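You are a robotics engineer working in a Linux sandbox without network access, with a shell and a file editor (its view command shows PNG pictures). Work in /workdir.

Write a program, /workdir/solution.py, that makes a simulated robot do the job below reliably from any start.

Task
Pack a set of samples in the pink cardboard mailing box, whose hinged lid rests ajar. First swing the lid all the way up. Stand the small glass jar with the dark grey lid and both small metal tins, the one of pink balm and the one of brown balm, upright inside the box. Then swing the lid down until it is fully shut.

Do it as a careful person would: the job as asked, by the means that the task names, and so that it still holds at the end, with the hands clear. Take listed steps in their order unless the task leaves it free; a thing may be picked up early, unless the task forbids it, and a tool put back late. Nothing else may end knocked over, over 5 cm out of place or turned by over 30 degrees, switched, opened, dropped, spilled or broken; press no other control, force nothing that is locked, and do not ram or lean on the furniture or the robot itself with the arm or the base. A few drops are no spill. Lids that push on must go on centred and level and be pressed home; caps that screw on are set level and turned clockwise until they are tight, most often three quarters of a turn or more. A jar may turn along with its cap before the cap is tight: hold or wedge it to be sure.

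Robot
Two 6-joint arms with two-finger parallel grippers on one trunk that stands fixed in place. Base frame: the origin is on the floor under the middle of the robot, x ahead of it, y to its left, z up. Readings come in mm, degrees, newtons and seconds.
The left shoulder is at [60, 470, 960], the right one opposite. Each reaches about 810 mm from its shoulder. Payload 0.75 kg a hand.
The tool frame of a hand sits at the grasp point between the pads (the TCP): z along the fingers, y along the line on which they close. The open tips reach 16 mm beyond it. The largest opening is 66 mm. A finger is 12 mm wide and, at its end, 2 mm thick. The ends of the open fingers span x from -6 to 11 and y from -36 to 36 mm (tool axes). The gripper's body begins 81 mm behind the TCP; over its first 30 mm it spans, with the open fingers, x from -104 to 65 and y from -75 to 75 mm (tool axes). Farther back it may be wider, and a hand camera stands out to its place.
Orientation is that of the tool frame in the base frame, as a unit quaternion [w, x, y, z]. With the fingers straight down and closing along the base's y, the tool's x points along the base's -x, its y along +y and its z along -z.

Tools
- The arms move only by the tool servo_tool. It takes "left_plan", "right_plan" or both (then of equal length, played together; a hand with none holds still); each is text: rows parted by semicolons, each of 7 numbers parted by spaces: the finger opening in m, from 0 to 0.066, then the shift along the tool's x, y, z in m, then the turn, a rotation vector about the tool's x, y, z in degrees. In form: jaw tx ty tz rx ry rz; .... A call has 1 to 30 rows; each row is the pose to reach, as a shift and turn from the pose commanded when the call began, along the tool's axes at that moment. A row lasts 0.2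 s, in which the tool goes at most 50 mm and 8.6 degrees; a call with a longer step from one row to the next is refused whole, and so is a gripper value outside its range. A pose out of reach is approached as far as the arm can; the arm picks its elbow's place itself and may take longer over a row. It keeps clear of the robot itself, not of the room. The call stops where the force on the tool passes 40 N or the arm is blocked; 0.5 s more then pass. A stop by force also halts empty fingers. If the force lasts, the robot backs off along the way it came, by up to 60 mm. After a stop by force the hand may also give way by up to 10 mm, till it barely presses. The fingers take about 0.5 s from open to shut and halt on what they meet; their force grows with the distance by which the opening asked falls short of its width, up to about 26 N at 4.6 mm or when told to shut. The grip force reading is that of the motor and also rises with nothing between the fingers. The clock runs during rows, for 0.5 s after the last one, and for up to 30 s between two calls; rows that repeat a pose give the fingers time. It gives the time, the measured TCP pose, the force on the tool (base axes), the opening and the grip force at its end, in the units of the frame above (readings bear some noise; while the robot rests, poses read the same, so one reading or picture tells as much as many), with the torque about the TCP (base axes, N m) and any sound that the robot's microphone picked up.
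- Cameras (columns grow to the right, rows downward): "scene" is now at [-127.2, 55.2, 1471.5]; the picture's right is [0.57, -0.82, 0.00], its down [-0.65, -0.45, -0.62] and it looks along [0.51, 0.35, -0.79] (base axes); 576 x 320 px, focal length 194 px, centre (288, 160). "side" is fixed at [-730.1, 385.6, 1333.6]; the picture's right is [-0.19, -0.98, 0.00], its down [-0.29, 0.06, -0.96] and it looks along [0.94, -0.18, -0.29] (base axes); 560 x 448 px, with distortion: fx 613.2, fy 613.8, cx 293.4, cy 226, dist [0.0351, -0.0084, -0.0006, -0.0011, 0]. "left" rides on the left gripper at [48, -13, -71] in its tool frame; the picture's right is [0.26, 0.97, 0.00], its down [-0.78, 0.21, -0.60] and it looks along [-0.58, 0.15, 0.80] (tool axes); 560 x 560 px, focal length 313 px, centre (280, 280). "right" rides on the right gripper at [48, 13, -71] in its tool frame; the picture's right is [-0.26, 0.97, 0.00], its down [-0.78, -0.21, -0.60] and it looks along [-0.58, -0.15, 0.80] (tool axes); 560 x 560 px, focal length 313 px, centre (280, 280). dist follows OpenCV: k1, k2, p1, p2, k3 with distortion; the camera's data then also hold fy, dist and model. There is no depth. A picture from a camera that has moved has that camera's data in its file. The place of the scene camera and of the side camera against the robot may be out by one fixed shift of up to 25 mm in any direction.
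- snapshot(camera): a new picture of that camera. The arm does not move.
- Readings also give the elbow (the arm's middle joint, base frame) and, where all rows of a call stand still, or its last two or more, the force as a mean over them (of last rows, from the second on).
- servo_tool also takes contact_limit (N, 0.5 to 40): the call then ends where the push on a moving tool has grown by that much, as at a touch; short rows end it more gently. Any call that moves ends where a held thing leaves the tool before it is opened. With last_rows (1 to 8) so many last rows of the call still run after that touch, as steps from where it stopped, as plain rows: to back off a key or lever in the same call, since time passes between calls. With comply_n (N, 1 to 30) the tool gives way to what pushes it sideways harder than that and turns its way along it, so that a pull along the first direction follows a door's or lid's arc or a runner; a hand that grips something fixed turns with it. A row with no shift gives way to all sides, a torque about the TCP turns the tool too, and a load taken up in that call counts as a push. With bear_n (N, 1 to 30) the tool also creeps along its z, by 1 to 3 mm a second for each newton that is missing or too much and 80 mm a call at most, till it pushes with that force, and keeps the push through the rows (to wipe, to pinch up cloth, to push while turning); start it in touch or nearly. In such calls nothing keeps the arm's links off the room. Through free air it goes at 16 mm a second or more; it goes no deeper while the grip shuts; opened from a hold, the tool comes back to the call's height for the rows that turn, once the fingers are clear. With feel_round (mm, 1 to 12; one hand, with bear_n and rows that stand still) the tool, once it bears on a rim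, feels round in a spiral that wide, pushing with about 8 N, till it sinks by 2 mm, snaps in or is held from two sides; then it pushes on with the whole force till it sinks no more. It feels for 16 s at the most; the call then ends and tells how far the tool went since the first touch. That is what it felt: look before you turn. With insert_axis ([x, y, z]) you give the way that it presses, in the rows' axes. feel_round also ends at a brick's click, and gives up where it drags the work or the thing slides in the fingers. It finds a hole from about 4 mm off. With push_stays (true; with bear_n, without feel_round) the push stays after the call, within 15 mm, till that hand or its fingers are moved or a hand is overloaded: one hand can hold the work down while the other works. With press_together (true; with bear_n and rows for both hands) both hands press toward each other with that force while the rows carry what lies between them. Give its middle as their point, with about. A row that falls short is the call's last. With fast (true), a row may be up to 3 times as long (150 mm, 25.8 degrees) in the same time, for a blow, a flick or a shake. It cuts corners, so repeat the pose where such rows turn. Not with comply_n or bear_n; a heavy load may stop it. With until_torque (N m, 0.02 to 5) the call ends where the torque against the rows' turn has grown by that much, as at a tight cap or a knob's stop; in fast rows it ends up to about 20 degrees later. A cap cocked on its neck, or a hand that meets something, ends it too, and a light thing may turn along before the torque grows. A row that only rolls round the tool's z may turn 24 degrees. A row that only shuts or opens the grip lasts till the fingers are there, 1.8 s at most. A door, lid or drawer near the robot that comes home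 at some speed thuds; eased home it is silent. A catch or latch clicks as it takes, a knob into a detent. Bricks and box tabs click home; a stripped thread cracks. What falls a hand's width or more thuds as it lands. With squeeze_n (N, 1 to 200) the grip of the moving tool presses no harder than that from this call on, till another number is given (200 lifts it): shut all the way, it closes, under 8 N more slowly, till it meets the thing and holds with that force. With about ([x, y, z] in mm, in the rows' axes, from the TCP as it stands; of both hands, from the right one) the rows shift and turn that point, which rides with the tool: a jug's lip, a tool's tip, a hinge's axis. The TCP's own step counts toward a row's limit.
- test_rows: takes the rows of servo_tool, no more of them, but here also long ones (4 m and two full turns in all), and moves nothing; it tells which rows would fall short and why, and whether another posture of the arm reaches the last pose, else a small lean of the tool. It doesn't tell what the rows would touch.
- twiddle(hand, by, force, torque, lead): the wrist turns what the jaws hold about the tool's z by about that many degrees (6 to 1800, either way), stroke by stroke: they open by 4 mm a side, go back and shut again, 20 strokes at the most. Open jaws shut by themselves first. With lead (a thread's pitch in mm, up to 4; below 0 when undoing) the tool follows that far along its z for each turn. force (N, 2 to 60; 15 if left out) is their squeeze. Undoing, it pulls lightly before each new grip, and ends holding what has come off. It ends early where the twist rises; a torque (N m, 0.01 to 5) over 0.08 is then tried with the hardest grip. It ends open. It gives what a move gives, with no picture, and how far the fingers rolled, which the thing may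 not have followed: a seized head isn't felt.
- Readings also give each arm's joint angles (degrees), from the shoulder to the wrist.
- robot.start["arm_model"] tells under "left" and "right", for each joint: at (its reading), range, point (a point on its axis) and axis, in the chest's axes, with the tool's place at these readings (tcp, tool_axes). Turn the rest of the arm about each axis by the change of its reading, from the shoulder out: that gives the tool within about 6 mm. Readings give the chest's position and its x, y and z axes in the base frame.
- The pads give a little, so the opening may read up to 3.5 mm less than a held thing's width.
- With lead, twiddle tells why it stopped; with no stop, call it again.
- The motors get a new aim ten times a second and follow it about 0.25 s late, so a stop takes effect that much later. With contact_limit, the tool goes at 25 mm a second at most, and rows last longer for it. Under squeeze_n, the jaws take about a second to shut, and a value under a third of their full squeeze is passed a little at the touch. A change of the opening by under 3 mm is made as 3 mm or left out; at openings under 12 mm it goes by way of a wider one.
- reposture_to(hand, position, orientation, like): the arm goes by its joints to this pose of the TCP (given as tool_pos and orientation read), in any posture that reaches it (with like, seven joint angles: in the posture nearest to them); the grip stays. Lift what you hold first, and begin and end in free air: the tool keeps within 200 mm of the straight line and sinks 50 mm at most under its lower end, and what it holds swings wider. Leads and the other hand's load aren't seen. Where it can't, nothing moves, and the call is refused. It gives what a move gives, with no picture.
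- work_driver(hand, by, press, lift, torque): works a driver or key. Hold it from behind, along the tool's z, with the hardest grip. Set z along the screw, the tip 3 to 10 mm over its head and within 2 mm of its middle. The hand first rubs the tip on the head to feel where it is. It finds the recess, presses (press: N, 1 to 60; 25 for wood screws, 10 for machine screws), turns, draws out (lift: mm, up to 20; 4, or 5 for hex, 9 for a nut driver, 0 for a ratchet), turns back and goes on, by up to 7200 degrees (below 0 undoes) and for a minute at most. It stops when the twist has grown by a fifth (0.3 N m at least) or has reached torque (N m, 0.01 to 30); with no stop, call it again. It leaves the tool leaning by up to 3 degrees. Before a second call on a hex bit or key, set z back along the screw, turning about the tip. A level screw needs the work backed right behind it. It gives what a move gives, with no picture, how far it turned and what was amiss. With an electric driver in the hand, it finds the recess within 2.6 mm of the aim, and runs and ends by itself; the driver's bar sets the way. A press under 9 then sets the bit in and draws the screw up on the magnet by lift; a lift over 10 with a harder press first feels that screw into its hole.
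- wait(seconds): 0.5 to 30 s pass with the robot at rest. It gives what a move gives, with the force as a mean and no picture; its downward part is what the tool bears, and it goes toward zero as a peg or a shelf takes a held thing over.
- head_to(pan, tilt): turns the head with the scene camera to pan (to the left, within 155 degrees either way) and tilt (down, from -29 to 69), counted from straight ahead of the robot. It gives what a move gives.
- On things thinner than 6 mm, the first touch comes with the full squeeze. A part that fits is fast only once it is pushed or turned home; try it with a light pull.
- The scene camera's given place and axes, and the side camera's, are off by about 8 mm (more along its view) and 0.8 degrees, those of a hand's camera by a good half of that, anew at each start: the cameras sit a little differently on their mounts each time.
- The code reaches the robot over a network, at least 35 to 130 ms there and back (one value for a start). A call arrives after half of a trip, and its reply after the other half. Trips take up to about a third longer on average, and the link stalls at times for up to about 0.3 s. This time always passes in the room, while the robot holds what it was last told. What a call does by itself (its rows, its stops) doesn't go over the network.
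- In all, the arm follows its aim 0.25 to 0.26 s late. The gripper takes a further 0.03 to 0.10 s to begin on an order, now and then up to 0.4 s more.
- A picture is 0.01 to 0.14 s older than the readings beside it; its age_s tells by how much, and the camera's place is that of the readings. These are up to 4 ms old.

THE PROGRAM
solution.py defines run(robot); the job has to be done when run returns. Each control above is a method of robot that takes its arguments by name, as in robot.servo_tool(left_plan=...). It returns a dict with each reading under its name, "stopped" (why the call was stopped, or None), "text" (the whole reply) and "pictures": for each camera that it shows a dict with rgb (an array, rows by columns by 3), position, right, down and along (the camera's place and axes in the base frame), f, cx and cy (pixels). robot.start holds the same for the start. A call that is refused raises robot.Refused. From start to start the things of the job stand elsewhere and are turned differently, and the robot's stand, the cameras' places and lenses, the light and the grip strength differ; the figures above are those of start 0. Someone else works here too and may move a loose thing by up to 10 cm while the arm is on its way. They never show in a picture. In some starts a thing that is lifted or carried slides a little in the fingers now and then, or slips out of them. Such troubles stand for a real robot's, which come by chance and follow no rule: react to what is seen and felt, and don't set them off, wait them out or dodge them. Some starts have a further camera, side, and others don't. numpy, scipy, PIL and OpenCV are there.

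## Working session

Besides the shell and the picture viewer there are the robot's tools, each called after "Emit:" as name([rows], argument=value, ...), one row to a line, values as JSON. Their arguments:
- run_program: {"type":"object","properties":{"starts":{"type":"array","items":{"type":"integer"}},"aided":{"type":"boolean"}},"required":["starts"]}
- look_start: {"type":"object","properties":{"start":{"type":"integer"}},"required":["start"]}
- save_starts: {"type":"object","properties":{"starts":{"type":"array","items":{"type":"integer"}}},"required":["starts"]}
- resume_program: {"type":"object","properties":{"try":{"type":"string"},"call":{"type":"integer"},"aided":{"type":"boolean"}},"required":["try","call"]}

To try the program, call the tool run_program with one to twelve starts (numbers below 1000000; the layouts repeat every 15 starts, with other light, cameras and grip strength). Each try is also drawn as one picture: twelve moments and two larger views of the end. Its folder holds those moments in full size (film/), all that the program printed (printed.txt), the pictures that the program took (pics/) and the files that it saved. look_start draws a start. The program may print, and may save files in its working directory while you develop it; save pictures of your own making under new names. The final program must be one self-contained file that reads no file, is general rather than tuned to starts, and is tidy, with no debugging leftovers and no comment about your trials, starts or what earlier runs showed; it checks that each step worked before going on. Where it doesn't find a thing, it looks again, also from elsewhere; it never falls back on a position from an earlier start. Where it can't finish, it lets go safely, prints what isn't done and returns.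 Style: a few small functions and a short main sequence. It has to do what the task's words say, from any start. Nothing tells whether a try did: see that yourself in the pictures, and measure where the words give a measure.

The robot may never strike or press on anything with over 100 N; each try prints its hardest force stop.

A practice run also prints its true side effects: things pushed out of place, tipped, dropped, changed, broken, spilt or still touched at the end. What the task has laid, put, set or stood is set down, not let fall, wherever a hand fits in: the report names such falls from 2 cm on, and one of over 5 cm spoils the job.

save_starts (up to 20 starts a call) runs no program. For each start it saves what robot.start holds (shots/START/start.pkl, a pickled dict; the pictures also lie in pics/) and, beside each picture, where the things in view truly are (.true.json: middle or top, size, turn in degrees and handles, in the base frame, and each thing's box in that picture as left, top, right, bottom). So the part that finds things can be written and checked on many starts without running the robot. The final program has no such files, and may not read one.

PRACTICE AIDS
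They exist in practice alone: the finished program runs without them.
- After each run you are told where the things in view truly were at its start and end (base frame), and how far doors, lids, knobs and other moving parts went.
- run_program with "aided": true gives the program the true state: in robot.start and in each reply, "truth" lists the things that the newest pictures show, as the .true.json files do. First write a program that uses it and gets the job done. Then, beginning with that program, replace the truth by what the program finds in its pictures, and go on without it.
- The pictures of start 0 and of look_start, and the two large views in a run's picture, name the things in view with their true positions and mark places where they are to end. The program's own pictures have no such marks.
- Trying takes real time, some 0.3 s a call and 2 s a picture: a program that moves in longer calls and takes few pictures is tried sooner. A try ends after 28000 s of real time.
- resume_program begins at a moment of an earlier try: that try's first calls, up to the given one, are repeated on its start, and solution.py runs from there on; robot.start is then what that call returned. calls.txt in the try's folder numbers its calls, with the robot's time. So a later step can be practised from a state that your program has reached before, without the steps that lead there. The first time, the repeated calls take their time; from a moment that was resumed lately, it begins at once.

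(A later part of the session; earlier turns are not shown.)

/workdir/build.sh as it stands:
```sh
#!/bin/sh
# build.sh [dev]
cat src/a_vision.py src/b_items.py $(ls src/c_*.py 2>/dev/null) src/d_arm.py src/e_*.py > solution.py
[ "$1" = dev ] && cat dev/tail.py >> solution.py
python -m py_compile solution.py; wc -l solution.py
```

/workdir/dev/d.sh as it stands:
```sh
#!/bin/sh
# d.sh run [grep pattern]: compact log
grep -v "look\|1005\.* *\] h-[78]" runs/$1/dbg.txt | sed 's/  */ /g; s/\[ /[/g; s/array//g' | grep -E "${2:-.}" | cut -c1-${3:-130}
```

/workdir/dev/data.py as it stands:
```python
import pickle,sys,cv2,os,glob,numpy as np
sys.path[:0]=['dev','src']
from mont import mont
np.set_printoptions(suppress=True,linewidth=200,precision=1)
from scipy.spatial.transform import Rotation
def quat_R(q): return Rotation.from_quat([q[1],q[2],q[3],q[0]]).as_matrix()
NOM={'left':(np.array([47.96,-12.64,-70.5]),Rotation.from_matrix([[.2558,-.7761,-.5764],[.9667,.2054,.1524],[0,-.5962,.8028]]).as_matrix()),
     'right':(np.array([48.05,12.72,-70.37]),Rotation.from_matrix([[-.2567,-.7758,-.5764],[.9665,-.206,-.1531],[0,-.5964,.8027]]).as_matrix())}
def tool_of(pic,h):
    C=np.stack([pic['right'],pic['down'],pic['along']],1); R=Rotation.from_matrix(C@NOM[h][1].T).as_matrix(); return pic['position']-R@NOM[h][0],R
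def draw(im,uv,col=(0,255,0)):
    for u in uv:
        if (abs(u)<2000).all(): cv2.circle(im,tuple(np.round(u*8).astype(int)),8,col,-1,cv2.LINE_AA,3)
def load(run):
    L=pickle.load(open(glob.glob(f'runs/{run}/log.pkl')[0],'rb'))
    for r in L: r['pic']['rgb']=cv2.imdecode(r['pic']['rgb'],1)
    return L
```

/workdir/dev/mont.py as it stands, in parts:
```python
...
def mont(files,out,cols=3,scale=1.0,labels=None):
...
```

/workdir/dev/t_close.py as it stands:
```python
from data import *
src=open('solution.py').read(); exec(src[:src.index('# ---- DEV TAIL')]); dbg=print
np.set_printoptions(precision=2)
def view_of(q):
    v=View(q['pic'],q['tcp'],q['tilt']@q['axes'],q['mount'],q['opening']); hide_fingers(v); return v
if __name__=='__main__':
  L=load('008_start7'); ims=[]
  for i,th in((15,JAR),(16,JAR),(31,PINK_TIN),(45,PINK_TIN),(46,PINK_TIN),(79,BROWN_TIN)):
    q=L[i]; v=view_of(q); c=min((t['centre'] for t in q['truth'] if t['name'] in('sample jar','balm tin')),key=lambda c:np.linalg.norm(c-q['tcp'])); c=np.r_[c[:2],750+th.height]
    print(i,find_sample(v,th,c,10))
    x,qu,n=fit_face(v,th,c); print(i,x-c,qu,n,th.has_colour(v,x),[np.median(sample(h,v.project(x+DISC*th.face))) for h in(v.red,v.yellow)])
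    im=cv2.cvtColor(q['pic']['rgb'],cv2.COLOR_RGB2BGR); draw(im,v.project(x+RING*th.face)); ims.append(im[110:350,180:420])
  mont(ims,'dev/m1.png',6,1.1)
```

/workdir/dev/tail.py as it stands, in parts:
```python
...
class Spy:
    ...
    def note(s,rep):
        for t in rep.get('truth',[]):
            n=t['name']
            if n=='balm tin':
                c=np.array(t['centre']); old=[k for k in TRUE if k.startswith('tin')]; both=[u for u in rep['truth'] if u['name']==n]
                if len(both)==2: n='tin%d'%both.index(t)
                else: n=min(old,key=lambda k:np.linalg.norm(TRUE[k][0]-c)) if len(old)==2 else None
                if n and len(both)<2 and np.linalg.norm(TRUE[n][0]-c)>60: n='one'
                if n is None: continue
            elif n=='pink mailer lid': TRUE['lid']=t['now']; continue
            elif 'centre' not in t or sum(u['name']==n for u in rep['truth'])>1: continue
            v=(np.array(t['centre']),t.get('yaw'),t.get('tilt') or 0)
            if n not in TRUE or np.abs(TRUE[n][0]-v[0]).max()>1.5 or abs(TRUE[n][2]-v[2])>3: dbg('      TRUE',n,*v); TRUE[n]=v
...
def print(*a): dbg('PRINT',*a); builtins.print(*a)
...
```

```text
truly, at the start (base frame, mm): pink mailer lid middle [403.0, 330.0, 847.0], turned to 29.3 degrees (shut 0.0, open 130.0); sample jar middle [360.0, 110.0, 774.0], turned -90.0 degrees; pink mailer inside top [400.0, 330.0, 753.0], turned -90.0 degrees; balm tin middle [367.0, -54.0, 771.0], turned 166.0 degrees; balm tin middle [442.0, 151.0, 771.0], turned -166.0 degrees; glass cleaner spray trigger middle [430.0, -253.0, 975.0], turned to -0.0 degrees (shut 0.0, open 20.0); glass cleaner spray middle [430.0, -290.0, 885.0], turned -90.0 degrees; card reader middle [480.0, -460.0, 761.0], turned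 -78.0 degrees; pink mailer middle [400.0, 330.0, 780.0], turned -90.0 degrees; eye shadow palette lid middle [556.0, 546.0, 805.0], turned to 105.0 degrees (shut 0.0, open 125.0); lid middle [360.0, 110.0, 795.0], turned -90.0 degrees; eye shadow palette middle [500.0, 540.0, 756.0], turned -84.0 degrees; airbrush compressor vent valve middle [643.0, -150.0, 939.0], turned to 0.0 degrees (shut 0.0, open 90.0); card reader charger middle [730.0, -450.0, 768.0], turned -90.0 degrees; airbrush compressor power switch middle [596.0, -111.0, 898.0], slid to 0.0 (shut 0.0, open 18.0); lip gloss middle [480.0, 690.0, 802.0], turned -90.0 degrees
truly, at the end (base frame, mm): pink mailer lid middle [403.0, 330.0, 847.0], turned to 29.3 degrees (shut 0.0, open 130.0); sample jar middle [360.0, 110.0, 774.0], turned -90.0 degrees; pink mailer inside top [400.0, 330.0, 753.0], turned -90.0 degrees; balm tin middle [367.0, -54.0, 771.0], turned 166.0 degrees; balm tin middle [442.0, 151.0, 771.0], turned -166.0 degrees; glass cleaner spray trigger middle [430.0, -253.0, 975.0], turned to -0.0 degrees (shut 0.0, open 20.0); glass cleaner spray middle [430.0, -290.0, 885.0], turned -90.0 degrees; card reader middle [480.0, -460.0, 761.0], turned -78.0 degrees; pink mailer middle [400.0, 330.0, 780.0], turned -90.0 degrees; eye shadow palette lid middle [556.0, 546.0, 805.0], turned to 105.0 degrees (shut 0.0, open 125.0); lid middle [360.0, 110.0, 795.0], turned -90.0 degrees; eye shadow palette middle [500.0, 540.0, 756.0], turned -84.0 degrees; airbrush compressor vent valve middle [643.0, -150.0, 939.0], turned to 0.0 degrees (shut 0.0, open 90.0); card reader charger middle [730.0, -450.0, 768.0], turned -90.0 degrees; airbrush compressor power switch middle [596.0, -111.0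, 898.0], slid to 0.0 (shut 0.0, open 18.0); lip gloss middle [480.0, 690.0, 802.0], turned -90.0 degrees
truly, parts that move: pink mailer lid turns from 0 (shut) to 130 (open) degrees: 29.3 at the start, 29.3 to 29.3 on the way, 29.3 at the end; glass cleaner spray trigger turns from 0 (shut) to 20 (open) degrees: -0 at the start, -0 to -0 on the way, -0 at the end; eye shadow palette lid turns from 0 (shut) to 125 (open) degrees: 105 at the start, 105 to 105 on the way, 105 at the end; airbrush compressor vent valve turns from 0 (shut) to 90 (open) degrees: 0 at the start, 0 to 0 on the way, 0 at the end; airbrush compressor power switch slides from 0 (shut) to 18 (open) mm: 0 at the start, 0 to 0 on the way, 0 at the end
Traceback (most recent call last):
  File "solution.py", line 909, in run
    try: _run(Spy(robot))
              ~~~^^^^^^^
  File "solution.py", line 877, in __init__
    def __init__(s,r): s.r=r; s.start=r.start; s.Refused=r.Refused; s.n=0; s.seen={}; s.note(r.start)
                                                                                      ~~~~~~^^^^^^^^^
  File "solution.py", line 890, in note
    if n not in TRUE or np.abs(TRUE[n][0]-v[0]).max()>1.5 or abs(TRUE[n][2]-v[2])>3: dbg('      TRUE',n,*v); TRUE[n]=v
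                               ~~~~~~~^^^
TypeError: 'float' object is not subscriptable

start 9: the program crashed; ended at 0 s after 0 calls; force stops 0; side effects: none; picture: runs/009_start9/film.png
truly, at the start (base frame, mm): pink mailer lid middle [453.0, 330.0, 847.0], turned to 29.3 degrees (shut 0.0, open 130.0); sample jar middle [410.0, 110.0, 774.0], turned -90.0 degrees; pink mailer inside top [450.0, 330.0, 753.0], turned -90.0 degrees; balm tin middle [410.0, -30.0, 771.0], turned -90.0 degrees; balm tin middle [497.0, 191.0, 771.0], turned 66.0 degrees; glass cleaner spray trigger middle [480.0, -253.0, 975.0], turned to -0.0 degrees (shut 0.0, open 20.0); glass cleaner spray middle [480.0, -290.0, 885.0], turned -90.0 degrees; card reader middle [530.0, -460.0, 761.0], turned -78.0 degrees; pink mailer middle [450.0, 330.0, 780.0], turned -90.0 degrees; lid middle [410.0, 110.0, 795.0], turned -90.0 degrees; eye shadow palette lid middle [606.0, 546.0, 805.0], turned to 105.0 degrees (shut 0.0, open 125.0); eye shadow palette middle [550.0, 540.0, 756.0], turned -84.0 degrees; airbrush compressor vent valve middle [693.0, -150.0, 939.0], turned to 0.0 degrees (shut 0.0, open 90.0)
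truly, at the end (base frame, mm): pink mailer lid middle [453.0, 330.0, 847.0], turned to 29.3 degrees (shut 0.0, open 130.0); sample jar middle [410.0, 110.0, 774.0], turned -90.0 degrees; pink mailer inside top [450.0, 330.0, 753.0], turned -90.0 degrees; balm tin middle [410.0, -30.0, 771.0], turned -90.0 degrees; balm tin middle [497.0, 191.0, 771.0], turned 66.0 degrees; glass cleaner spray trigger middle [480.0, -253.0, 975.0], turned to -0.0 degrees (shut 0.0, open 20.0); glass cleaner spray middle [480.0, -290.0, 885.0], turned -90.0 degrees; card reader middle [530.0, -460.0, 761.0], turned -78.0 degrees; pink mailer middle [450.0, 330.0, 780.0], turned -90.0 degrees; lid middle [410.0, 110.0, 795.0], turned -90.0 degrees; eye shadow palette lid middle [606.0, 546.0, 805.0], turned to 105.0 degrees (shut 0.0, open 125.0); eye shadow palette middle [550.0, 540.0, 756.0], turned -84.0 degrees; airbrush compressor vent valve middle [693.0, -150.0, 939.0], turned to 0.0 degrees (shut 0.0, open 90.0)
truly, parts that move: pink mailer lid turns from 0 (shut) to 130 (open) degrees: 29.3 at the start, 29.3 to 29.3 on the way, 29.3 at the end; glass cleaner spray trigger turns from 0 (shut) to 20 (open) degrees: -0 at the start, -0 to -0 on the way, -0 at the end; eye shadow palette lid turns from 0 (shut) to 125 (open) degrees: 105 at the start, 105 to 105 on the way, 105 at the end; airbrush compressor vent valve turns from 0 (shut) to 90 (open) degrees: 0 at the start, 0 to 0 on the way, 0 at the end
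Traceback (most recent call last):
  File "solution.py", line 909, in run
    try: _run(Spy(robot))
              ~~~^^^^^^^
  File "solution.py", line 877, in __init__
    def __init__(s,r): s.r=r; s.start=r.start; s.Refused=r.Refused; s.n=0; s.seen={}; s.note(r.start)
                                                                                      ~~~~~~^^^^^^^^^
  File "solution.py", line 890, in note
    if n not in TRUE or np.abs(TRUE[n][0]-v[0]).max()>1.5 or abs(TRUE[n][2]-v[2])>3: dbg('      TRUE',n,*v); TRUE[n]=v
                               ~~~~~~~^^^
TypeError: 'float' object is not subscriptable

start 11: the program crashed; ended at 0 s after 0 calls; force stops 0; side effects: none; picture: runs/009_start11/film.png
truly, at the start (base frame, mm): pink mailer lid middle [403.0, 330.0, 847.0], turned to 29.3 degrees (shut 0.0, open 130.0); sample jar middle [360.0, 110.0, 774.0], turned -90.0 degrees; pink mailer inside top [400.0, 330.0, 753.0], turned -90.0 degrees; balm tin middle [379.0, 46.0, 771.0], turned -1.0 degrees; balm tin middle [442.0, 183.0, 771.0], turned -64.0 degrees; glass cleaner spray trigger middle [430.0, -253.0, 975.0], turned to -0.0 degrees (shut 0.0, open 20.0); glass cleaner spray middle [430.0, -290.0, 885.0], turned -90.0 degrees; card reader middle [480.0, -460.0, 761.0], turned -78.0 degrees; pink mailer middle [400.0, 330.0, 780.0], turned -90.0 degrees; airbrush compressor vent valve middle [643.0, -150.0, 939.0], turned to 0.0 degrees (shut 0.0, open 90.0); lid middle [360.0, 110.0, 795.0], turned -90.0 degrees; eye shadow palette lid middle [556.0, 546.0, 805.0], turned to 105.0 degrees (shut 0.0, open 125.0); eye shadow palette middle [500.0, 540.0, 756.0], turned -84.0 degrees; card reader charger middle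 [730.0, -450.0, 768.0], turned -90.0 degrees; airbrush compressor power switch middle [596.0, -111.0, 898.0], slid to 0.0 (shut 0.0, open 18.0)
truly, at the end (base frame, mm): pink mailer lid middle [403.0, 330.0, 847.0], turned to 29.3 degrees (shut 0.0, open 130.0); sample jar middle [360.0, 110.0, 774.0], turned -90.0 degrees; pink mailer inside top [400.0, 330.0, 753.0], turned -90.0 degrees; balm tin middle [379.0, 46.0, 771.0], turned -1.0 degrees; balm tin middle [442.0, 183.0, 771.0], turned -64.0 degrees; glass cleaner spray trigger middle [430.0, -253.0, 975.0], turned to -0.0 degrees (shut 0.0, open 20.0); glass cleaner spray middle [430.0, -290.0, 885.0], turned -90.0 degrees; card reader middle [480.0, -460.0, 761.0], turned -78.0 degrees; pink mailer middle [400.0, 330.0, 780.0], turned -90.0 degrees; airbrush compressor vent valve middle [643.0, -150.0, 939.0], turned to 0.0 degrees (shut 0.0, open 90.0); lid middle [360.0, 110.0, 795.0], turned -90.0 degrees; eye shadow palette lid middle [556.0, 546.0, 805.0], turned to 105.0 degrees (shut 0.0, open 125.0); eye shadow palette middle [500.0, 540.0, 756.0], turned -84.0 degrees; card reader charger middle [730.0, -450.0, 768.0], turned -90.0 degrees; airbrush compressor power switch middle [596.0, -111.0, 898.0], slid to 0.0 (shut 0.0, open 18.0)
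truly, parts that move: pink mailer lid turns from 0 (shut) to 130 (open) degrees: 29.3 at the start, 29.3 to 29.3 on the way, 29.3 at the end; glass cleaner spray trigger turns from 0 (shut) to 20 (open) degrees: -0 at the start, -0 to -0 on the way, -0 at the end; airbrush compressor vent valve turns from 0 (shut) to 90 (open) degrees: 0 at the start, 0 to 0 on the way, 0 at the end; eye shadow palette lid turns from 0 (shut) to 125 (open) degrees: 105 at the start, 105 to 105 on the way, 105 at the end; airbrush compressor power switch slides from 0 (shut) to 18 (open) mm: 0 at the start, 0 to 0 on the way, 0 at the end
Traceback (most recent call last):
  File "solution.py", line 909, in run
    try: _run(Spy(robot))
              ~~~^^^^^^^
  File "solution.py", line 877, in __init__
    def __init__(s,r): s.r=r; s.start=r.start; s.Refused=r.Refused; s.n=0; s.seen={}; s.note(r.start)
                                                                                      ~~~~~~^^^^^^^^^
  File "solution.py", line 890, in note
    if n not in TRUE or np.abs(TRUE[n][0]-v[0]).max()>1.5 or abs(TRUE[n][2]-v[2])>3: dbg('      TRUE',n,*v); TRUE[n]=v
                               ~~~~~~~^^^
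TypeError: 'float' object is not subscriptable

start 12: the program crashed; ended at 0 s after 0 calls; force stops 0; side effects: none; picture: runs/009_start12/film.png
truly, at the start (base frame, mm): pink mailer lid middle [403.0, 330.0, 847.0], turned to 29.3 degrees (shut 0.0, open 130.0); sample jar middle [360.0, 110.0, 774.0], turned -90.0 degrees; pink mailer inside top [400.0, 330.0, 753.0], turned -90.0 degrees; balm tin middle [342.0, 4.0, 771.0], turned -95.0 degrees; balm tin middle [470.0, 191.0, 771.0], turned 101.0 degrees; airbrush air slider middle [504.0, 17.0, 864.0], slid to 0.0 (shut 0.0, open 18.0); lid middle [360.0, 110.0, 795.0], turned -90.0 degrees; airbrush middle [471.0, 25.0, 814.0], turned -120.0 degrees; glass cleaner spray trigger middle [430.0, -253.0, 975.0], turned to -0.0 degrees (shut 0.0, open 20.0); air hose middle [471.0, -89.0, 763.0]; airbrush holder middle [480.0, 20.0, 767.0], turned -120.0 degrees; airbrush compressor power switch middle [596.0, -111.0, 898.0], slid to 0.0 (shut 0.0, open 18.0); glass cleaner spray middle [430.0, -290.0, 885.0], turned -90.0 degrees; airbrush compressor vent valve middle [643.0, -150.0, 939.0], turned to 0.0 degrees (shut 0.0, open 90.0); pink mailer middle [400.0, 330.0, 780.0], turned -90.0 degrees
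truly, at the end (base frame, mm): pink mailer lid middle [403.0, 330.0, 847.0], turned to 29.3 degrees (shut 0.0, open 130.0); sample jar middle [360.0, 110.0, 774.0], turned -90.0 degrees; pink mailer inside top [400.0, 330.0, 753.0], turned -90.0 degrees; balm tin middle [342.0, 4.0, 771.0], turned -95.0 degrees; balm tin middle [470.0, 191.0, 771.0], turned 101.0 degrees; airbrush air slider middle [504.0, 17.0, 864.0], slid to 0.0 (shut 0.0, open 18.0); lid middle [360.0, 110.0, 795.0], turned -90.0 degrees; airbrush middle [471.0, 25.0, 814.0], turned -120.0 degrees; glass cleaner spray trigger middle [430.0, -253.0, 975.0], turned to -0.0 degrees (shut 0.0, open 20.0); air hose middle [471.0, -89.0, 763.0]; airbrush holder middle [480.0, 20.0, 767.0], turned -120.0 degrees; airbrush compressor power switch middle [596.0, -111.0, 898.0], slid to 0.0 (shut 0.0, open 18.0); glass cleaner spray middle [430.0, -290.0, 885.0], turned -90.0 degrees; airbrush compressor vent valve middle [643.0, -150.0, 939.0], turned to 0.0 degrees (shut 0.0, open 90.0); pink mailer middle [400.0, 330.0, 780.0], turned -90.0 degrees
truly, parts that move: pink mailer lid turns from 0 (shut) to 130 (open) degrees: 29.3 at the start, 29.3 to 29.3 on the way, 29.3 at the end; airbrush air slider slides from 0 (shut) to 18 (open) mm: 0 at the start, 0 to 0 on the way, 0 at the end; glass cleaner spray trigger turns from 0 (shut) to 20 (open) degrees: -0 at the start, -0 to -0 on the way, -0 at the end; airbrush compressor power switch slides from 0 (shut) to 18 (open) mm: 0 at the start, 0 to 0 on the way, 0 at the end; airbrush compressor vent valve turns from 0 (shut) to 90 (open) degrees: 0 at the start, 0 to 0 on the way, 0 at the end
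Traceback (most recent call last):
  File "solution.py", line 909, in run
    try: _run(Spy(robot))
              ~~~^^^^^^^
  File "solution.py", line 877, in __init__
    def __init__(s,r): s.r=r; s.start=r.start; s.Refused=r.Refused; s.n=0; s.seen={}; s.note(r.start)
                                                                                      ~~~~~~^^^^^^^^^
  File "solution.py", line 890, in note
    if n not in TRUE or np.abs(TRUE[n][0]-v[0]).max()>1.5 or abs(TRUE[n][2]-v[2])>3: dbg('      TRUE',n,*v); TRUE[n]=v
                               ~~~~~~~^^^
TypeError: 'float' object is not subscriptable

start 13: the program crashed; ended at 0 s after 0 calls; force stops 0; side effects: none; picture: runs/009_start13/film.png
truly, at the start (base frame, mm): pink mailer lid middle [403.0, 330.0, 847.0], turned to 29.3 degrees (shut 0.0, open 130.0); sample jar middle [360.0, 110.0, 774.0], turned -90.0 degrees; pink mailer inside top [400.0, 330.0, 753.0], turned -90.0 degrees; balm tin middle [359.0, 33.0, 771.0], turned 167.0 degrees; balm tin middle [403.0, 174.0, 771.0], turned 80.0 degrees; glass cleaner spray trigger middle [430.0, -253.0, 975.0], turned to -0.0 degrees (shut 0.0, open 20.0); glass cleaner spray middle [430.0, -290.0, 885.0], turned -90.0 degrees; card reader middle [480.0, -460.0, 761.0], turned -78.0 degrees; pink mailer middle [400.0, 330.0, 780.0], turned -90.0 degrees; eye shadow palette lid middle [556.0, 546.0, 805.0], turned to 105.0 degrees (shut 0.0, open 125.0); eye shadow palette middle [500.0, 540.0, 756.0], turned -84.0 degrees; airbrush compressor vent valve middle [643.0, -150.0, 939.0], turned to 0.0 degrees (shut 0.0, open 90.0); lid middle [360.0, 110.0, 795.0], turned -90.0 degrees; bulb mirror middle [740.0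, 470.0, 985.0], turned -90.0 degrees; card reader charger middle [730.0, -450.0, 768.0], turned -90.0 degrees; lip gloss middle [480.0, 690.0, 802.0], turned -90.0 degrees
truly, at the end (base frame, mm): pink mailer lid middle [403.0, 330.0, 847.0], turned to 29.3 degrees (shut 0.0, open 130.0); sample jar middle [360.0, 110.0, 774.0], turned -90.0 degrees; pink mailer inside top [400.0, 330.0, 753.0], turned -90.0 degrees; balm tin middle [359.0, 33.0, 771.0], turned 167.0 degrees; balm tin middle [403.0, 174.0, 771.0], turned 80.0 degrees; glass cleaner spray trigger middle [430.0, -253.0, 975.0], turned to -0.0 degrees (shut 0.0, open 20.0); glass cleaner spray middle [430.0, -290.0, 885.0], turned -90.0 degrees; card reader middle [480.0, -460.0, 761.0], turned -78.0 degrees; pink mailer middle [400.0, 330.0, 780.0], turned -90.0 degrees; eye shadow palette lid middle [556.0, 546.0, 805.0], turned to 105.0 degrees (shut 0.0, open 125.0); eye shadow palette middle [500.0, 540.0, 756.0], turned -84.0 degrees; airbrush compressor vent valve middle [643.0, -150.0, 939.0], turned to 0.0 degrees (shut 0.0, open 90.0); lid middle [360.0, 110.0, 795.0], turned -90.0 degrees; bulb mirror middle [740.0, 470.0, 985.0], turned -90.0 degrees; card reader charger middle [730.0, -450.0, 768.0], turned -90.0 degrees; lip gloss middle [480.0, 690.0, 802.0], turned -90.0 degrees
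truly, parts that move: pink mailer lid turns from 0 (shut) to 130 (open) degrees: 29.3 at the start, 29.3 to 29.3 on the way, 29.3 at the end; glass cleaner spray trigger turns from 0 (shut) to 20 (open) degrees: -0 at the start, -0 to -0 on the way, -0 at the end; eye shadow palette lid turns from 0 (shut) to 125 (open) degrees: 105 at the start, 105 to 105 on the way, 105 at the end; airbrush compressor vent valve turns from 0 (shut) to 90 (open) degrees: 0 at the start, 0 to 0 on the way, 0 at the end
Traceback (most recent call last):
  File "solution.py", line 909, in run
    try: _run(Spy(robot))
              ~~~^^^^^^^
  File "solution.py", line 877, in __init__
    def __init__(s,r): s.r=r; s.start=r.start; s.Refused=r.Refused; s.n=0; s.seen={}; s.note(r.start)
                                                                                      ~~~~~~^^^^^^^^^
  File "solution.py", line 890, in note
    if n not in TRUE or np.abs(TRUE[n][0]-v[0]).max()>1.5 or abs(TRUE[n][2]-v[2])>3: dbg('      TRUE',n,*v); TRUE[n]=v
                               ~~~~~~~^^^
TypeError: 'float' object is not subscriptable

start 14: the program crashed; ended at 7 s after 5 calls; force stops 0; side effects: none; picture: runs/009_start14/film.png
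truly, at the start (base frame, mm): pink mailer lid middle [403.0, 330.0, 847.0], turned to 29.3 degrees (shut 0.0, open 130.0); sample jar middle [360.0, 110.0, 774.0], turned -90.0 degrees; pink mailer inside top [400.0, 330.0, 753.0], turned -90.0 degrees; balm tin middle [345.0, -59.0, 771.0], turned 110.0 degrees; balm tin middle [471.0, 120.0, 771.0], turned 97.0 degrees; glass cleaner spray trigger middle [430.0, -253.0, 975.0], turned to -0.0 degrees (shut 0.0, open 20.0); glass cleaner spray middle [430.0, -290.0, 885.0], turned -90.0 degrees; card reader middle [480.0, -460.0, 761.0], turned -78.0 degrees; pink mailer middle [400.0, 330.0, 780.0], turned -90.0 degrees; airbrush compressor vent valve middle [643.0, -150.0, 939.0], turned to 0.0 degrees (shut 0.0, open 90.0); card reader charger middle [730.0, -450.0, 768.0], turned -90.0 degrees; airbrush compressor power switch middle [596.0, -111.0, 898.0], slid to 0.0 (shut 0.0, open 18.0)
truly, at the end (base frame, mm): pink mailer lid middle [403.0, 330.0, 847.0], turned to 29.3 degrees (shut 0.0, open 130.0); sample jar middle [360.0, 110.0, 774.0], turned -90.0 degrees; pink mailer inside top [400.0, 330.0, 753.0], turned -90.0 degrees; balm tin middle [345.0, -59.0, 771.0], turned 110.0 degrees; balm tin middle [471.0, 120.0, 771.0], turned 97.0 degrees; pink mailer middle [400.0, 330.0, 780.0], turned -90.0 degrees; eye shadow palette lid middle [556.0, 546.0, 805.0], turned to 105.0 degrees (shut 0.0, open 125.0); eye shadow palette middle [500.0, 540.0, 756.0], turned -84.0 degrees; glass cleaner spray trigger middle [430.0, -253.0, 975.0], turned to -0.0 degrees (shut 0.0, open 20.0); lip gloss middle [480.0, 690.0, 802.0], turned -90.0 degrees; glass cleaner spray middle [430.0, -290.0, 885.0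], turned -90.0 degrees; lip gloss middle [450.0, 730.0, 802.0], turned -90.0 degrees; bulb mirror middle [740.0, 470.0, 985.0], turned -90.0 degrees; lip gloss middle [480.0, 770.0, 802.0], turned -90.0 degrees; card reader middle [480.0, -460.0, 761.0], turned -78.0 degrees; lid middle [360.0, 110.0, 795.0], turned -90.0 degrees
truly, parts that move: pink mailer lid turns from 0 (shut) to 130 (open) degrees: 29.3 at the start, 29.3 to 29.3 on the way, 29.3 at the end; glass cleaner spray trigger turns from 0 (shut) to 20 (open) degrees: -0 at the start, -0 to -0 on the way, -0 at the end; airbrush compressor vent valve turns from 0 (shut) to 90 (open) degrees: 0 at the start, 0 to 0 on the way, 0 at the end; airbrush compressor power switch slides from 0 (shut) to 18 (open) mm: 0 at the start, 0 to 0 on the way, 0 at the end; eye shadow palette lid turns from 0 (shut) to 125 (open) degrees: 105 at the start, 105 to 105 on the way, 105 at the end; bulb mirror power switch slides from 0 (shut) to 18 (open) mm: 0 at the start, 0 to 0 on the way, 0 at the end
Traceback (most recent call last):
  File "solution.py", line 909, in run
    try: _run(Spy(robot))
         ~~~~^^^^^^^^^^^^
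  File "solution.py", line 862, in run
    box, _ = find_box(arm, rough_box(arm.look(), Box(np.r_[arm.tcp[:2], TABLE_Z], 0.0, 0.0)))
             ~~~~~~~~^^^^^^^^^^^^^^^^^^^^^^^^^^^^^^^^^^^^^^^^^^^^^^^^^^^^^^^^^^^^^^^^^^^^^^^^
  File "solution.py", line 665, in find_box
    view = arm.look()
  File "solution.py", line 902, in look
    v=_look(s); rep=s.robot.last; pic=dict(rep['pictures'][s.hand]); pic['rgb']=cv2.imencode('.png',pic['rgb'])[1]
  File "solution.py", line 546, in look
    picture = self.robot.snapshot(camera=self.hand)["pictures"][self.hand]
              ~~~~~~~~~~~~~~~~~~~^^^^^^^^^^^^^^^^^^
  File "solution.py", line 893, in call
    rep=getattr(s.r,name)(**k); s.n+=1; s.note(rep)
                                        ~~~~~~^^^^^
  File "solution.py", line 890, in note
    if n not in TRUE or np.abs(TRUE[n][0]-v[0]).max()>1.5 or abs(TRUE[n][2]-v[2])>3: dbg('      TRUE',n,*v); TRUE[n]=v
                               ~~~~~~~^^^
TypeError: 'float' object is not subscriptable
```

```bash
cd /workdir && sed -i "s/elif 'centre' not in t or/elif n=='lid' or 'centre' not in t or/" dev/tail.py && ./build.sh dev && cat > dev/t_smoke.py <<'E'
import pickle,runpy
g=runpy.run_path('solution.py')
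class R: start={}; Refused=Exception
s=g['Spy'](R)
for q in pickle.load(open('runs/008_start7/log.pkl','rb')): s.note(q)
print(len(g['LINES']), g['LINES'][-3:])
E
python dev/t_smoke.py; rm -rf runs/009_*
```

```text
911 solution.py
34 ['      TRUE tin1 [400. 264. 774.] 54.0 0', '      TRUE sample jar [400. 380. 777.] -75.0 0', '      TRUE pink mailer [402. 329. 780.] -90.0 0']
```

Emit:
run_program(starts=[0,2], aided=true)

```text
start 0: the program ran to its end; ended at 218 s after 149 calls; force stops 0; side effects: none; picture: runs/010_start0/film.png
truly, at the start (base frame, mm): pink mailer lid middle [403.0, 330.0, 847.0], turned to 29.3 degrees (shut 0.0, open 130.0); sample jar middle [360.0, 110.0, 774.0], turned -90.0 degrees; pink mailer inside top [400.0, 330.0, 753.0], turned -90.0 degrees; balm tin middle [368.0, -82.0, 771.0], turned 149.0 degrees; balm tin middle [365.0, 191.0, 771.0], turned -1.0 degrees; lid middle [360.0, 110.0, 795.0], turned -90.0 degrees; airbrush air slider middle [504.0, 17.0, 864.0], slid to 0.0 (shut 0.0, open 18.0); airbrush middle [471.0, 25.0, 814.0], turned -120.0 degrees; glass cleaner spray trigger middle [430.0, -253.0, 975.0], turned to -0.0 degrees (shut 0.0, open 20.0); airbrush holder middle [480.0, 20.0, 767.0], turned -120.0 degrees; air hose middle [471.0, -89.0, 763.0]; airbrush compressor power switch middle [596.0, -111.0, 898.0], slid to 0.0 (shut 0.0, open 18.0); glass cleaner spray middle [430.0, -290.0, 885.0], turned -90.0 degrees; airbrush compressor vent valve middle [643.0, -150.0, 939.0], turned to 0.0 degrees (shut 0.0, open 90.0); pink mailer middle [400.0, 330.0, 780.0], turned -90.0 degrees; microfibre cloth middle [585.0, 167.0, 753.0], its own corners [[512.0, 246.0, 754.0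], [508.0, 99.0, 753.0], [655.0, 91.0, 755.0], [659.0, 238.0, 754.0]], 100% lying open
truly, at the end (base frame, mm): pink mailer lid middle [414.0, 331.0, 812.0], turned to -0.0 degrees (shut 0.0, open 130.0); sample jar middle [422.0, 391.0, 777.0], turned -107.0 degrees; balm tin middle [431.0, 287.0, 774.0], turned 147.0 degrees; balm tin middle [436.0, 330.0, 774.0], turned 1.0 degrees; lid middle [422.0, 391.0, 798.0], turned -107.0 degrees; eye shadow palette lid middle [556.0, 546.0, 805.0], turned to 105.0 degrees (shut 0.0, open 125.0); pink mailer middle [420.0, 331.0, 780.0], turned -91.0 degrees; eye shadow palette middle [500.0, 540.0, 756.0], turned -84.0 degrees; glass cleaner spray trigger middle [430.0, -253.0, 975.0], turned to -0.0 degrees (shut 0.0, open 20.0); lip gloss middle [480.0, 690.0, 802.0], turned -90.0 degrees; lip gloss middle [450.0, 730.0, 802.0], turned -90.0 degrees; glass cleaner spray middle [430.0, -290.0, 885.0], turned -90.0 degrees; bulb mirror middle [740.0, 470.0, 985.0], turned -90.0 degrees; lip gloss middle [480.0, 770.0, 802.0], turned -90.0 degrees; card reader middle [480.0, -460.0, 761.0], turned -78.0 degrees; microfibre cloth middle [585.0, 167.0, 753.0], its own corners [[512.0, 246.0, 754.0], [508.0, 99.0, 753.0], [655.0, 91.0, 755.0], [659.0, 238.0, 754.0]], 100% lying open
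truly, parts that move: pink mailer lid turns from 0 (shut) to 130 (open) degrees: 29.3 at the start, -0 to 130 on the way, -0 at the end; airbrush air slider slides from 0 (shut) to 18 (open) mm: 0 at the start, 0 to 0 on the way, 0 at the end; glass cleaner spray trigger turns from 0 (shut) to 20 (open) degrees: -0 at the start, -0 to -0 on the way, -0 at the end; airbrush compressor power switch slides from 0 (shut) to 18 (open) mm: 0 at the start, 0 to 0 on the way, 0 at the end; airbrush compressor vent valve turns from 0 (shut) to 90 (open) degrees: 0 at the start, 0 to 0 on the way, 0 at the end; eye shadow palette lid turns from 0 (shut) to 125 (open) degrees: 105 at the start, 105 to 105 on the way, 105 at the end; bulb mirror power switch slides from 0 (shut) to 18 (open) mm: 0 at the start, 0 to 0 on the way, 0 at the end; mirror table blushers drawer slides from 0 (shut) to 330 (open) mm: 0 at the start, 0 to 0 on the way, 0 at the end
Done

start 2: the program ran to its end; ended at 296 s after 213 calls; force stops 0; side effects: none; picture: runs/010_start2/film.png
truly, at the start (base frame, mm): pink mailer lid middle [453.0, 330.0, 847.0], turned to 29.3 degrees (shut 0.0, open 130.0); sample jar middle [410.0, 110.0, 774.0], turned -90.0 degrees; pink mailer inside top [450.0, 330.0, 753.0], turned -90.0 degrees; balm tin middle [392.0, -5.0, 771.0], turned 64.0 degrees; balm tin middle [427.0, 170.0, 771.0], turned 92.0 degrees; lid middle [410.0, 110.0, 795.0], turned -90.0 degrees; airbrush air slider middle [554.0, 17.0, 864.0], slid to 0.0 (shut 0.0, open 18.0); airbrush middle [521.0, 25.0, 814.0], turned -120.0 degrees; glass cleaner spray trigger middle [480.0, -253.0, 975.0], turned to -0.0 degrees (shut 0.0, open 20.0); airbrush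 holder middle [530.0, 20.0, 767.0], turned -120.0 degrees; air hose middle [521.0, -89.0, 763.0]; airbrush compressor power switch middle [646.0, -111.0, 898.0], slid to 0.0 (shut 0.0, open 18.0); glass cleaner spray middle [480.0, -290.0, 885.0], turned -90.0 degrees; pink mailer middle [450.0, 330.0, 780.0], turned -90.0 degrees
truly, at the end (base frame, mm): pink mailer lid middle [442.0, 329.0, 812.0], turned to -0.0 degrees (shut 0.0, open 130.0); sample jar middle [442.0, 377.0, 777.0], turned -76.0 degrees; balm tin middle [440.0, 317.0, 774.0], turned -163.0 degrees; balm tin middle [437.0, 261.0, 774.0], turned 91.0 degrees; lid middle [442.0, 377.0, 798.0], turned -76.0 degrees; pink mailer middle [448.0, 329.0, 780.0], turned -90.0 degrees; eye shadow palette lid middle [606.0, 546.0, 805.0], turned to 105.0 degrees (shut 0.0, open 125.0); eye shadow palette middle [550.0, 540.0, 756.0], turned -84.0 degrees; lip gloss middle [530.0, 690.0, 802.0], turned -90.0 degrees; glass cleaner spray trigger middle [480.0, -253.0, 975.0], turned to -0.0 degrees (shut 0.0, open 20.0); lip gloss middle [500.0, 730.0, 802.0], turned -90.0 degrees; glass cleaner spray middle [480.0, -290.0, 885.0], turned -90.0 degrees; bulb mirror middle [790.0, 470.0, 985.0], turned -90.0 degrees; lip gloss middle [530.0, 770.0, 802.0], turned -90.0 degrees; card reader middle [530.0, -460.0, 761.0], turned -78.0 degrees; microfibre cloth middle [635.0, 167.0, 753.0], its own corners [[562.0, 246.0, 754.0], [558.0, 99.0, 753.0], [705.0, 91.0, 755.0], [709.0, 238.0, 754.0]], 100% lying open
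truly, parts that move: pink mailer lid turns from 0 (shut) to 130 (open) degrees: 29.3 at the start, -0 to 128.7 on the way, -0 at the end; airbrush air slider slides from 0 (shut) to 18 (open) mm: 0 at the start, 0 to 0 on the way, 0 at the end; glass cleaner spray trigger turns from 0 (shut) to 20 (open) degrees: -0 at the start, -0 to -0 on the way, -0 at the end; airbrush compressor power switch slides from 0 (shut) to 18 (open) mm: 0 at the start, 0 to 0 on the way, 0 at the end; eye shadow palette lid turns from 0 (shut) to 125 (open) degrees: 105 at the start, 105 to 105 on the way, 105 at the end; bulb mirror power switch slides from 0 (shut) to 18 (open) mm: 0 at the start, 0 to 0 on the way, 0 at the end; airbrush compressor vent valve turns from 0 (shut) to 90 (open) degrees: 0 at the start, 0 to 0 on the way, 0 at the end; mirror table blushers drawer slides from 0 (shut) to 330 (open) mm: 0 at the start, 0 to 0 on the way, 0 at the end
Trying again: the tin of pink balm is not where it was
Done
```

```bash
cd /workdir && dev/d.sh 010_start0 'TRUE (pink mailer|sample|tin|one)|!!|box|packed|plan|pick|PRINT' 110 | cut -c1-100; echo; dev/d.sh 010_start2 'TRUE (pink mailer|sample|tin|one)|!!|box|packed|plan|pick|PRINT|survey' 110
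```

```text
 TRUE sample jar [360. 110. 774.] -90.0 0
 TRUE tin0 [368. -82. 771.] 149.0 0
 TRUE tin1 [365. 191. 771.] -1.0 0
 TRUE pink mailer [400. 330. 780.] -90.0 0
box [409.2 329.1 753.3] 4.3 29.5 q0.94 n106 [2.4 1.7 0. ] ['-1:0.68:1851', '29:0.94:2035', '30:0.94:
 TRUE pink mailer [412. 331. 780.] -91.0 0
 TRUE pink mailer [414. 331. 782.] -91.0 2
 TRUE pink mailer [413. 331. 780.] -91.0 0
box [420.8 334.3 750. ] 3.7 130.8 q0.97 n143 [0.5 0.6 0. ] ['8:0.70:1497', '29:0.64:1497', '67:0.60:
box [420.4 332.8 749.5] 4.1 130.6 q0.97 n138 [-0. 0.5 0. ] ['1:0.59:1514', '31:0.53:1490', '71:0.52:
packed {}
plan glass jar lean 0 room 25 inside True [-0. 54. 3.]
pick 140 [4.8 2.8 -0.9]
pick 68 [5.5 0.9 1.1]
pick 24 [3.2 -0.4 0.6]
 TRUE sample jar [361. 111. 872.] -89.0 1
 TRUE sample jar [415. 383. 874.] -105.0 3
 TRUE sample jar [418. 384. 812.] -105.0 3
 TRUE sample jar [419. 382. 778.] -105.0 2
box [419.8 332.9 749.6] 4.1 130.3 q0.96 n134 [0.1 -0.2 0. ] ['7:0.58:1238', '31:0.54:1240', '70:0.46
packed {'glass jar': ([5., 54., 54.])}
plan tin of pink balm lean 25 room 15 inside True [-0. -24. 3.]
pick 140 [21.3 12.2 -0.7]
pick 68 [5. -1.3 3.5]
pick 24 [0.3 0.8 2.1]
 TRUE tin0 [369. -84. 771.] 149.0 1
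 TRUE tin0 [370. -81. 909.] 150.0 1
 TRUE tin0 [371. -82. 930.] 150.0 1
 TRUE tin0 [418. 307. 929.] 148.0 2
 TRUE tin0 [420. 305. 812.] 148.0 2
 TRUE tin0 [420. 304. 774.] 148.0 1
 TRUE tin0 [425. 300. 774.] 148.0 0
 TRUE sample jar [422. 382. 777.] -106.0 0
 TRUE tin0 [428. 299. 774.] 148.0 0
 TRUE pink mailer [418. 331. 780.] -91.0 0
box [427.3 333.9 751.4] 3.3 130.4 q0.95 n144 [-0.1 -0.7 0. ] ['8:0.67:1184', '29:0.61:1224', '67:0.4
packed {'glass jar': ([3., 54., 54.]), ' pink balm': ([14., -43., 34.])}
plan tin of brown balm lean 0 room 13 inside True [-0. 3. 3.]
pick 140 [3.6 7.8 -4.4]
pick 68 [5.3 1.3 4.3]
pick 24 [2.4 0.1 1.4]
 TRUE tin1 [370. 190. 771.] 0.0 1
 TRUE tin1 [372. 192. 863.] 1.0 1
 TRUE tin1 [428. 337. 864.] 1.0 0
 TRUE tin1 [432. 337. 815.] 0.0 3
 TRUE sample jar [420. 390. 777.] -107.0 0
 TRUE tin0 [429. 287. 774.] 147.0 0
 TRUE tin1 [433. 336. 781.] 1.0 29
 TRUE tin1 [435. 330. 774.] 1.0 0
 TRUE tin0 [431. 287. 774.] 147.0 0
 TRUE pink mailer [420. 331. 780.] -91.0 0
box [427. 333.1 750.4] 3.7 130.6 q0.96 n134 [0. 0.7 0. ] ['7:0.61:1175', '30:0.56:1142', '69:0.50:12
packed {'glass jar': ([0., 62., 55.]), ' pink balm': ([13., -55., 36.]), 'brown balm': ([18., -14., 
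 TRUE sample jar [422. 391. 777.] -107.0 0
box [430.5 333.1 753.9] 3.1 0.4 q0.96 n103 [-0.3 -1. 0. ] ['0:0.95:1770', '0:0.96:1773', '69:0.49:16
PRINT Done

 TRUE sample jar [410. 110. 774.] -90.0 0
 TRUE tin0 [392. -5. 771.] 64.0 0
 TRUE tin1 [427. 170. 771.] 92.0 0
 TRUE pink mailer [450. 330. 780.] -90.0 0
box [438.9 328.7 746.1] -2.1 29.8 q0.99 n127 [-2.4 -1.8 0. ] ['-22:0.77:1281', '30:0.99:1493', '68:0.44:1327',
 TRUE pink mailer [455. 329. 780.] -90.0 0
box [443.6 328.8 745.8] -2.2 128.2 q1.00 n142 [-0.5 0.6 0. ] ['7:0.83:1806', '30:0.70:1843', '65:0.58:1848', '
box [443. 328.6 746. ] -2.2 128.4 q0.97 n139 [0. 0. 0.] ['8:0.82:1812', '32:0.71:1856', '70:0.53:1911', '128:0
packed {}
survey {'glass jar': ([416., 119., 797.]), ' pink balm': ([403., -2., 784.]), 'brown balm': ([432., 171., 784.
plan glass jar lean 0 room 23 inside True [-0. 54. 3.]
pick 140 [1.5 -0.4 -1.3]
pick 68 [-2.9 -0.7 1. ]
pick 24 [-1.2 -0.4 0. ]
 TRUE sample jar [407. 111. 853.] -91.0 1
 TRUE sample jar [408. 110. 858.] -91.0 1
 TRUE sample jar [445. 377. 858.] -75.0 1
 TRUE sample jar [447. 379. 809.] -74.0 1
 TRUE sample jar [446. 378. 777.] -75.0 2
 TRUE pink mailer [452. 330. 780.] -89.0 0
 TRUE sample jar [444. 379. 777.] -75.0 0
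box [441.6 329.9 746.4] -0.9 129.3 q0.99 n140 [-0.2 -0.2 0. ] ['9:0.79:1463', '34:0.68:1506', '71:0.54:1575', 
packed {'glass jar': ([-7., 53., 56.])}
survey {' pink balm': ([404., -1., 784.]), 'brown balm': ([432., 173., 785.]), 'glass jar': ([435., 383., 802.
plan tin of pink balm lean 8 room 31 inside True [0. -6. 3.]
pick 140 [-4.3 4. -2.6]
 TRUE tin0 [401. -68. 771.] 63.0 0
 TRUE tin0 [405. -95. 771.] 63.0 0
pick 68 None
PRINT Trying again: the tin of pink balm is not where it was
 TRUE tin0 [405. -98. 771.] 63.0 0
box [441.1 330. 746.2] -1.0 129.4 q0.99 n140 [0. -0.1 0. ] ['8:0.80:1481', '33:0.70:1520', '65:0.62:1489', '12
packed {'glass jar': ([-6., 44., 46.])}
survey {' pink balm': ([421., -93., 783.]), 'brown balm': ([433., 174., 785.]), 'glass jar': ([436., 374., 792
plan tin of pink balm lean 35 room 24 inside False [-24.2 -212.9 3.8]
pick 140 [-21. 0.3 -8.2]
pick 68 [-0.4 -0.4 1.7]
pick 24 [0.4 -0.1 -0.1]
 TRUE tin0 [403. -98. 771.] 63.0 0
 TRUE tin0 [400. -98. 826.] 63.0 1
 TRUE tin0 [400. -98. 839.] 63.0 1
 TRUE tin0 [406. 116. 821.] -165.0 7
 TRUE tin0 [406. 119. 820.] -163.0 6
 TRUE tin0 [407. 117. 791.] -163.0 7
 TRUE tin0 [407. 113. 771.] -162.0 0
box [440.5 330. 746.1] -1.0 129.6 q0.99 n140 [0.1 0.2 0. ] ['8:0.83:1488', '32:0.74:1588', '66:0.60:1513', '12
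packed {'glass jar': ([-7., 52., 56.])}
survey {' pink balm': ([414., 115., 787.]), 'brown balm': ([432., 172., 786.]), 'glass jar': ([434., 382., 802
plan tin of pink balm lean 0 room 24 inside True [0. -6. 3.]
pick 140 [0.6 7.6 -0.1]
pick 68 [-3.3 -1.2 0.5]
pick 24 [-1.5 -0.4 0.6]
 TRUE tin0 [405. 115. 850.] -162.0 0
 TRUE tin0 [406. 114. 855.] -162.0 0
 TRUE tin0 [439. 318. 853.] -162.0 1
 TRUE tin0 [441. 319. 805.] -162.0 2
 TRUE tin0 [442. 319. 774.] -162.0 2
box [440.2 329.9 746.1] -1.0 129.3 q1.00 n139 [-0. -0.2 0. ] ['8:0.81:1456', '32:0.73:1493', '67:0.59:1481', '
packed {'glass jar': ([-7., 52., 54.]), ' pink balm': ([-8., -15., 42.])}
survey {' pink balm': ([432., 315., 788.]), 'brown balm': ([433., 174., 784.]), 'glass jar': ([434., 382., 800
plan tin of brown balm lean 0 room 28 inside True [0. -63. 3.]
pick 140 [0.5 4. -0.9]
pick 68 [-3.3 -1.1 1.3]
pick 24 [-1.2 -0.6 0.4]
 TRUE tin1 [427. 168. 855.] 91.0 0
 TRUE tin1 [438. 261. 853.] 91.0 0
 TRUE tin1 [438. 263. 806.] 92.0 0
 TRUE tin1 [439. 263. 774.] 92.0 1
 TRUE sample jar [442. 378. 777.] -76.0 0
 TRUE tin0 [440. 318. 774.] -163.0 0
 TRUE tin1 [436. 262. 774.] 91.0 0
 TRUE pink mailer [448. 329. 780.] -90.0 0
box [436.7 328.5 746.2] -2.0 129.7 q0.99 n138 [-0. 0.2 0. ] ['8:0.84:1454', '31:0.79:1430', '66:0.64:1470', '1
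packed {'glass jar': ([-7., 52., 55.]), ' pink balm': ([-7., -15., 42.]), 'brown balm': ([-11., -73., 41.])}
box [437.9 328.7 746.8] -2.3 0.1 q0.97 n100 [0.2 -0.3 0. ] ['-0:0.97:2091', '0:0.97:2100', '72:0.48:1976', '10
PRINT Done
```

```bash
cd /workdir && cat > dev/t_held.py <<'E'
from t_close import *
ims=[]
for run in sys.argv[1:]:
    L=load(run)
    for i,q in enumerate(L):
        if 30<q['opening']<56: 
            im=cv2.cvtColor(q['pic']['rgb'],cv2.COLOR_RGB2BGR); ims.append(im); print(run,i,q['tcp'],q['opening'])
mont(ims,'dev/m1.png',4,0.6)
E
python dev/t_held.py 010_start0 010_start2 008_start7; grep -n -A14 "plan tin of pink" runs/010_start0/dbg.txt | tail -1; awk '/plan tin of pink/{f=1} f' runs/010_start0/dbg.txt | grep -v look | sed 's/  */ /g' | sed -n 14,32p
```

```text
010_start0 17 [414.1 383.2 874.1] 49.2
010_start0 32 [420.5 306.1 940.1] 41.0
010_start0 47 [426.9 332.9 869.7] 40.8
010_start2 16 [444.6 379.9 860.1] 49.3
010_start2 42 [412.4 119.5 831.3] 40.6
010_start2 56 [439.8 322.2 857.9] 39.5
010_start2 70 [438.6 263.3 858.6] 40.6
008_start7 17 [396.9 381.8 860.6] 49.2
008_start7 32 [357.3 110.8 854.7] 40.6
008_start7 47 [399.6 319.5 863.6] 40.0
008_start7 80 [399.3 264.6 870.5] 40.8
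126-      TRUE tin0 [370. -81. 909.] 150.0 1
 #88 l to [371.2 -84.4 938.8] h-86 err [0. 0.5 3.1] 1.1 w 41.0 lid 130.0
 TRUE tin0 [418. 307. 929.] 148.0 2
 #89 l to [421.7 307.2 938.8] h-86 err [-1.2 -1.1 1.3] 0.4 w 41.0 lid 130.0
 TRUE tin0 [420. 305. 812.] 148.0 2
 #91 l to [421.7 307.2 818.8] h-86 err [2.5 0.6 3.2] 0.8 w 41.0 lid 130.0
 TRUE tin0 [420. 304. 774.] 148.0 1
 #92 l to [421.7 307.2 780.8] h-86 err [2. 1. 3.] 1.1 w 41.0 lid 130.0
 TRUE tin0 [425. 300. 774.] 148.0 0
 #93 l to [421.7 307.2 774.8] h-86 err [ 8.2 -3.5 8.3] 1.5 w 41.0 lid 130.0
 #94 l to [429.9 303.7 783.1] h-86 err [ 0.1 -0.2 0.2] 0.2 w 41.0 lid 130.0
 TRUE sample jar [422. 382. 777.] -106.0 0
 TRUE tin0 [428. 299. 774.] 148.0 0
 TRUE pink mailer [418. 331. 780.] -91.0 0
 #96 l to [430.3 302.6 853.7] h-86 err [ 3.3 -2.6 2.6] 0.7 w 58.1 lid 130.0
 #97 l to [433.6 300. 960. ] h-86 err [-0.6 0.7 1. ] 0.3 w 66.0 lid 130.0
 #98 l to [ 400.3 466.9 1005. ] h-76 err [-1.9 1.3 2.4] 0.4 w 66.0 lid 130.0
box [427.3 333.9 751.4] 3.3 130.4 q0.95 n144 [-0.1 -0.7 0. ] ['8:0.67:1184', '29:0.61:1224', '67:0.48:1260', '130:0.95:2265', '131:0.95:2264']
packed {'glass jar': array([ 3., 54., 54.]), ' pink balm': array([ 14., -43., 34.])}
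 #100 l to [ 412.3 353.9 1005. ] h-80 err [2.3 1.1 2.3] 1.1 w 66.0 lid 130.0
```

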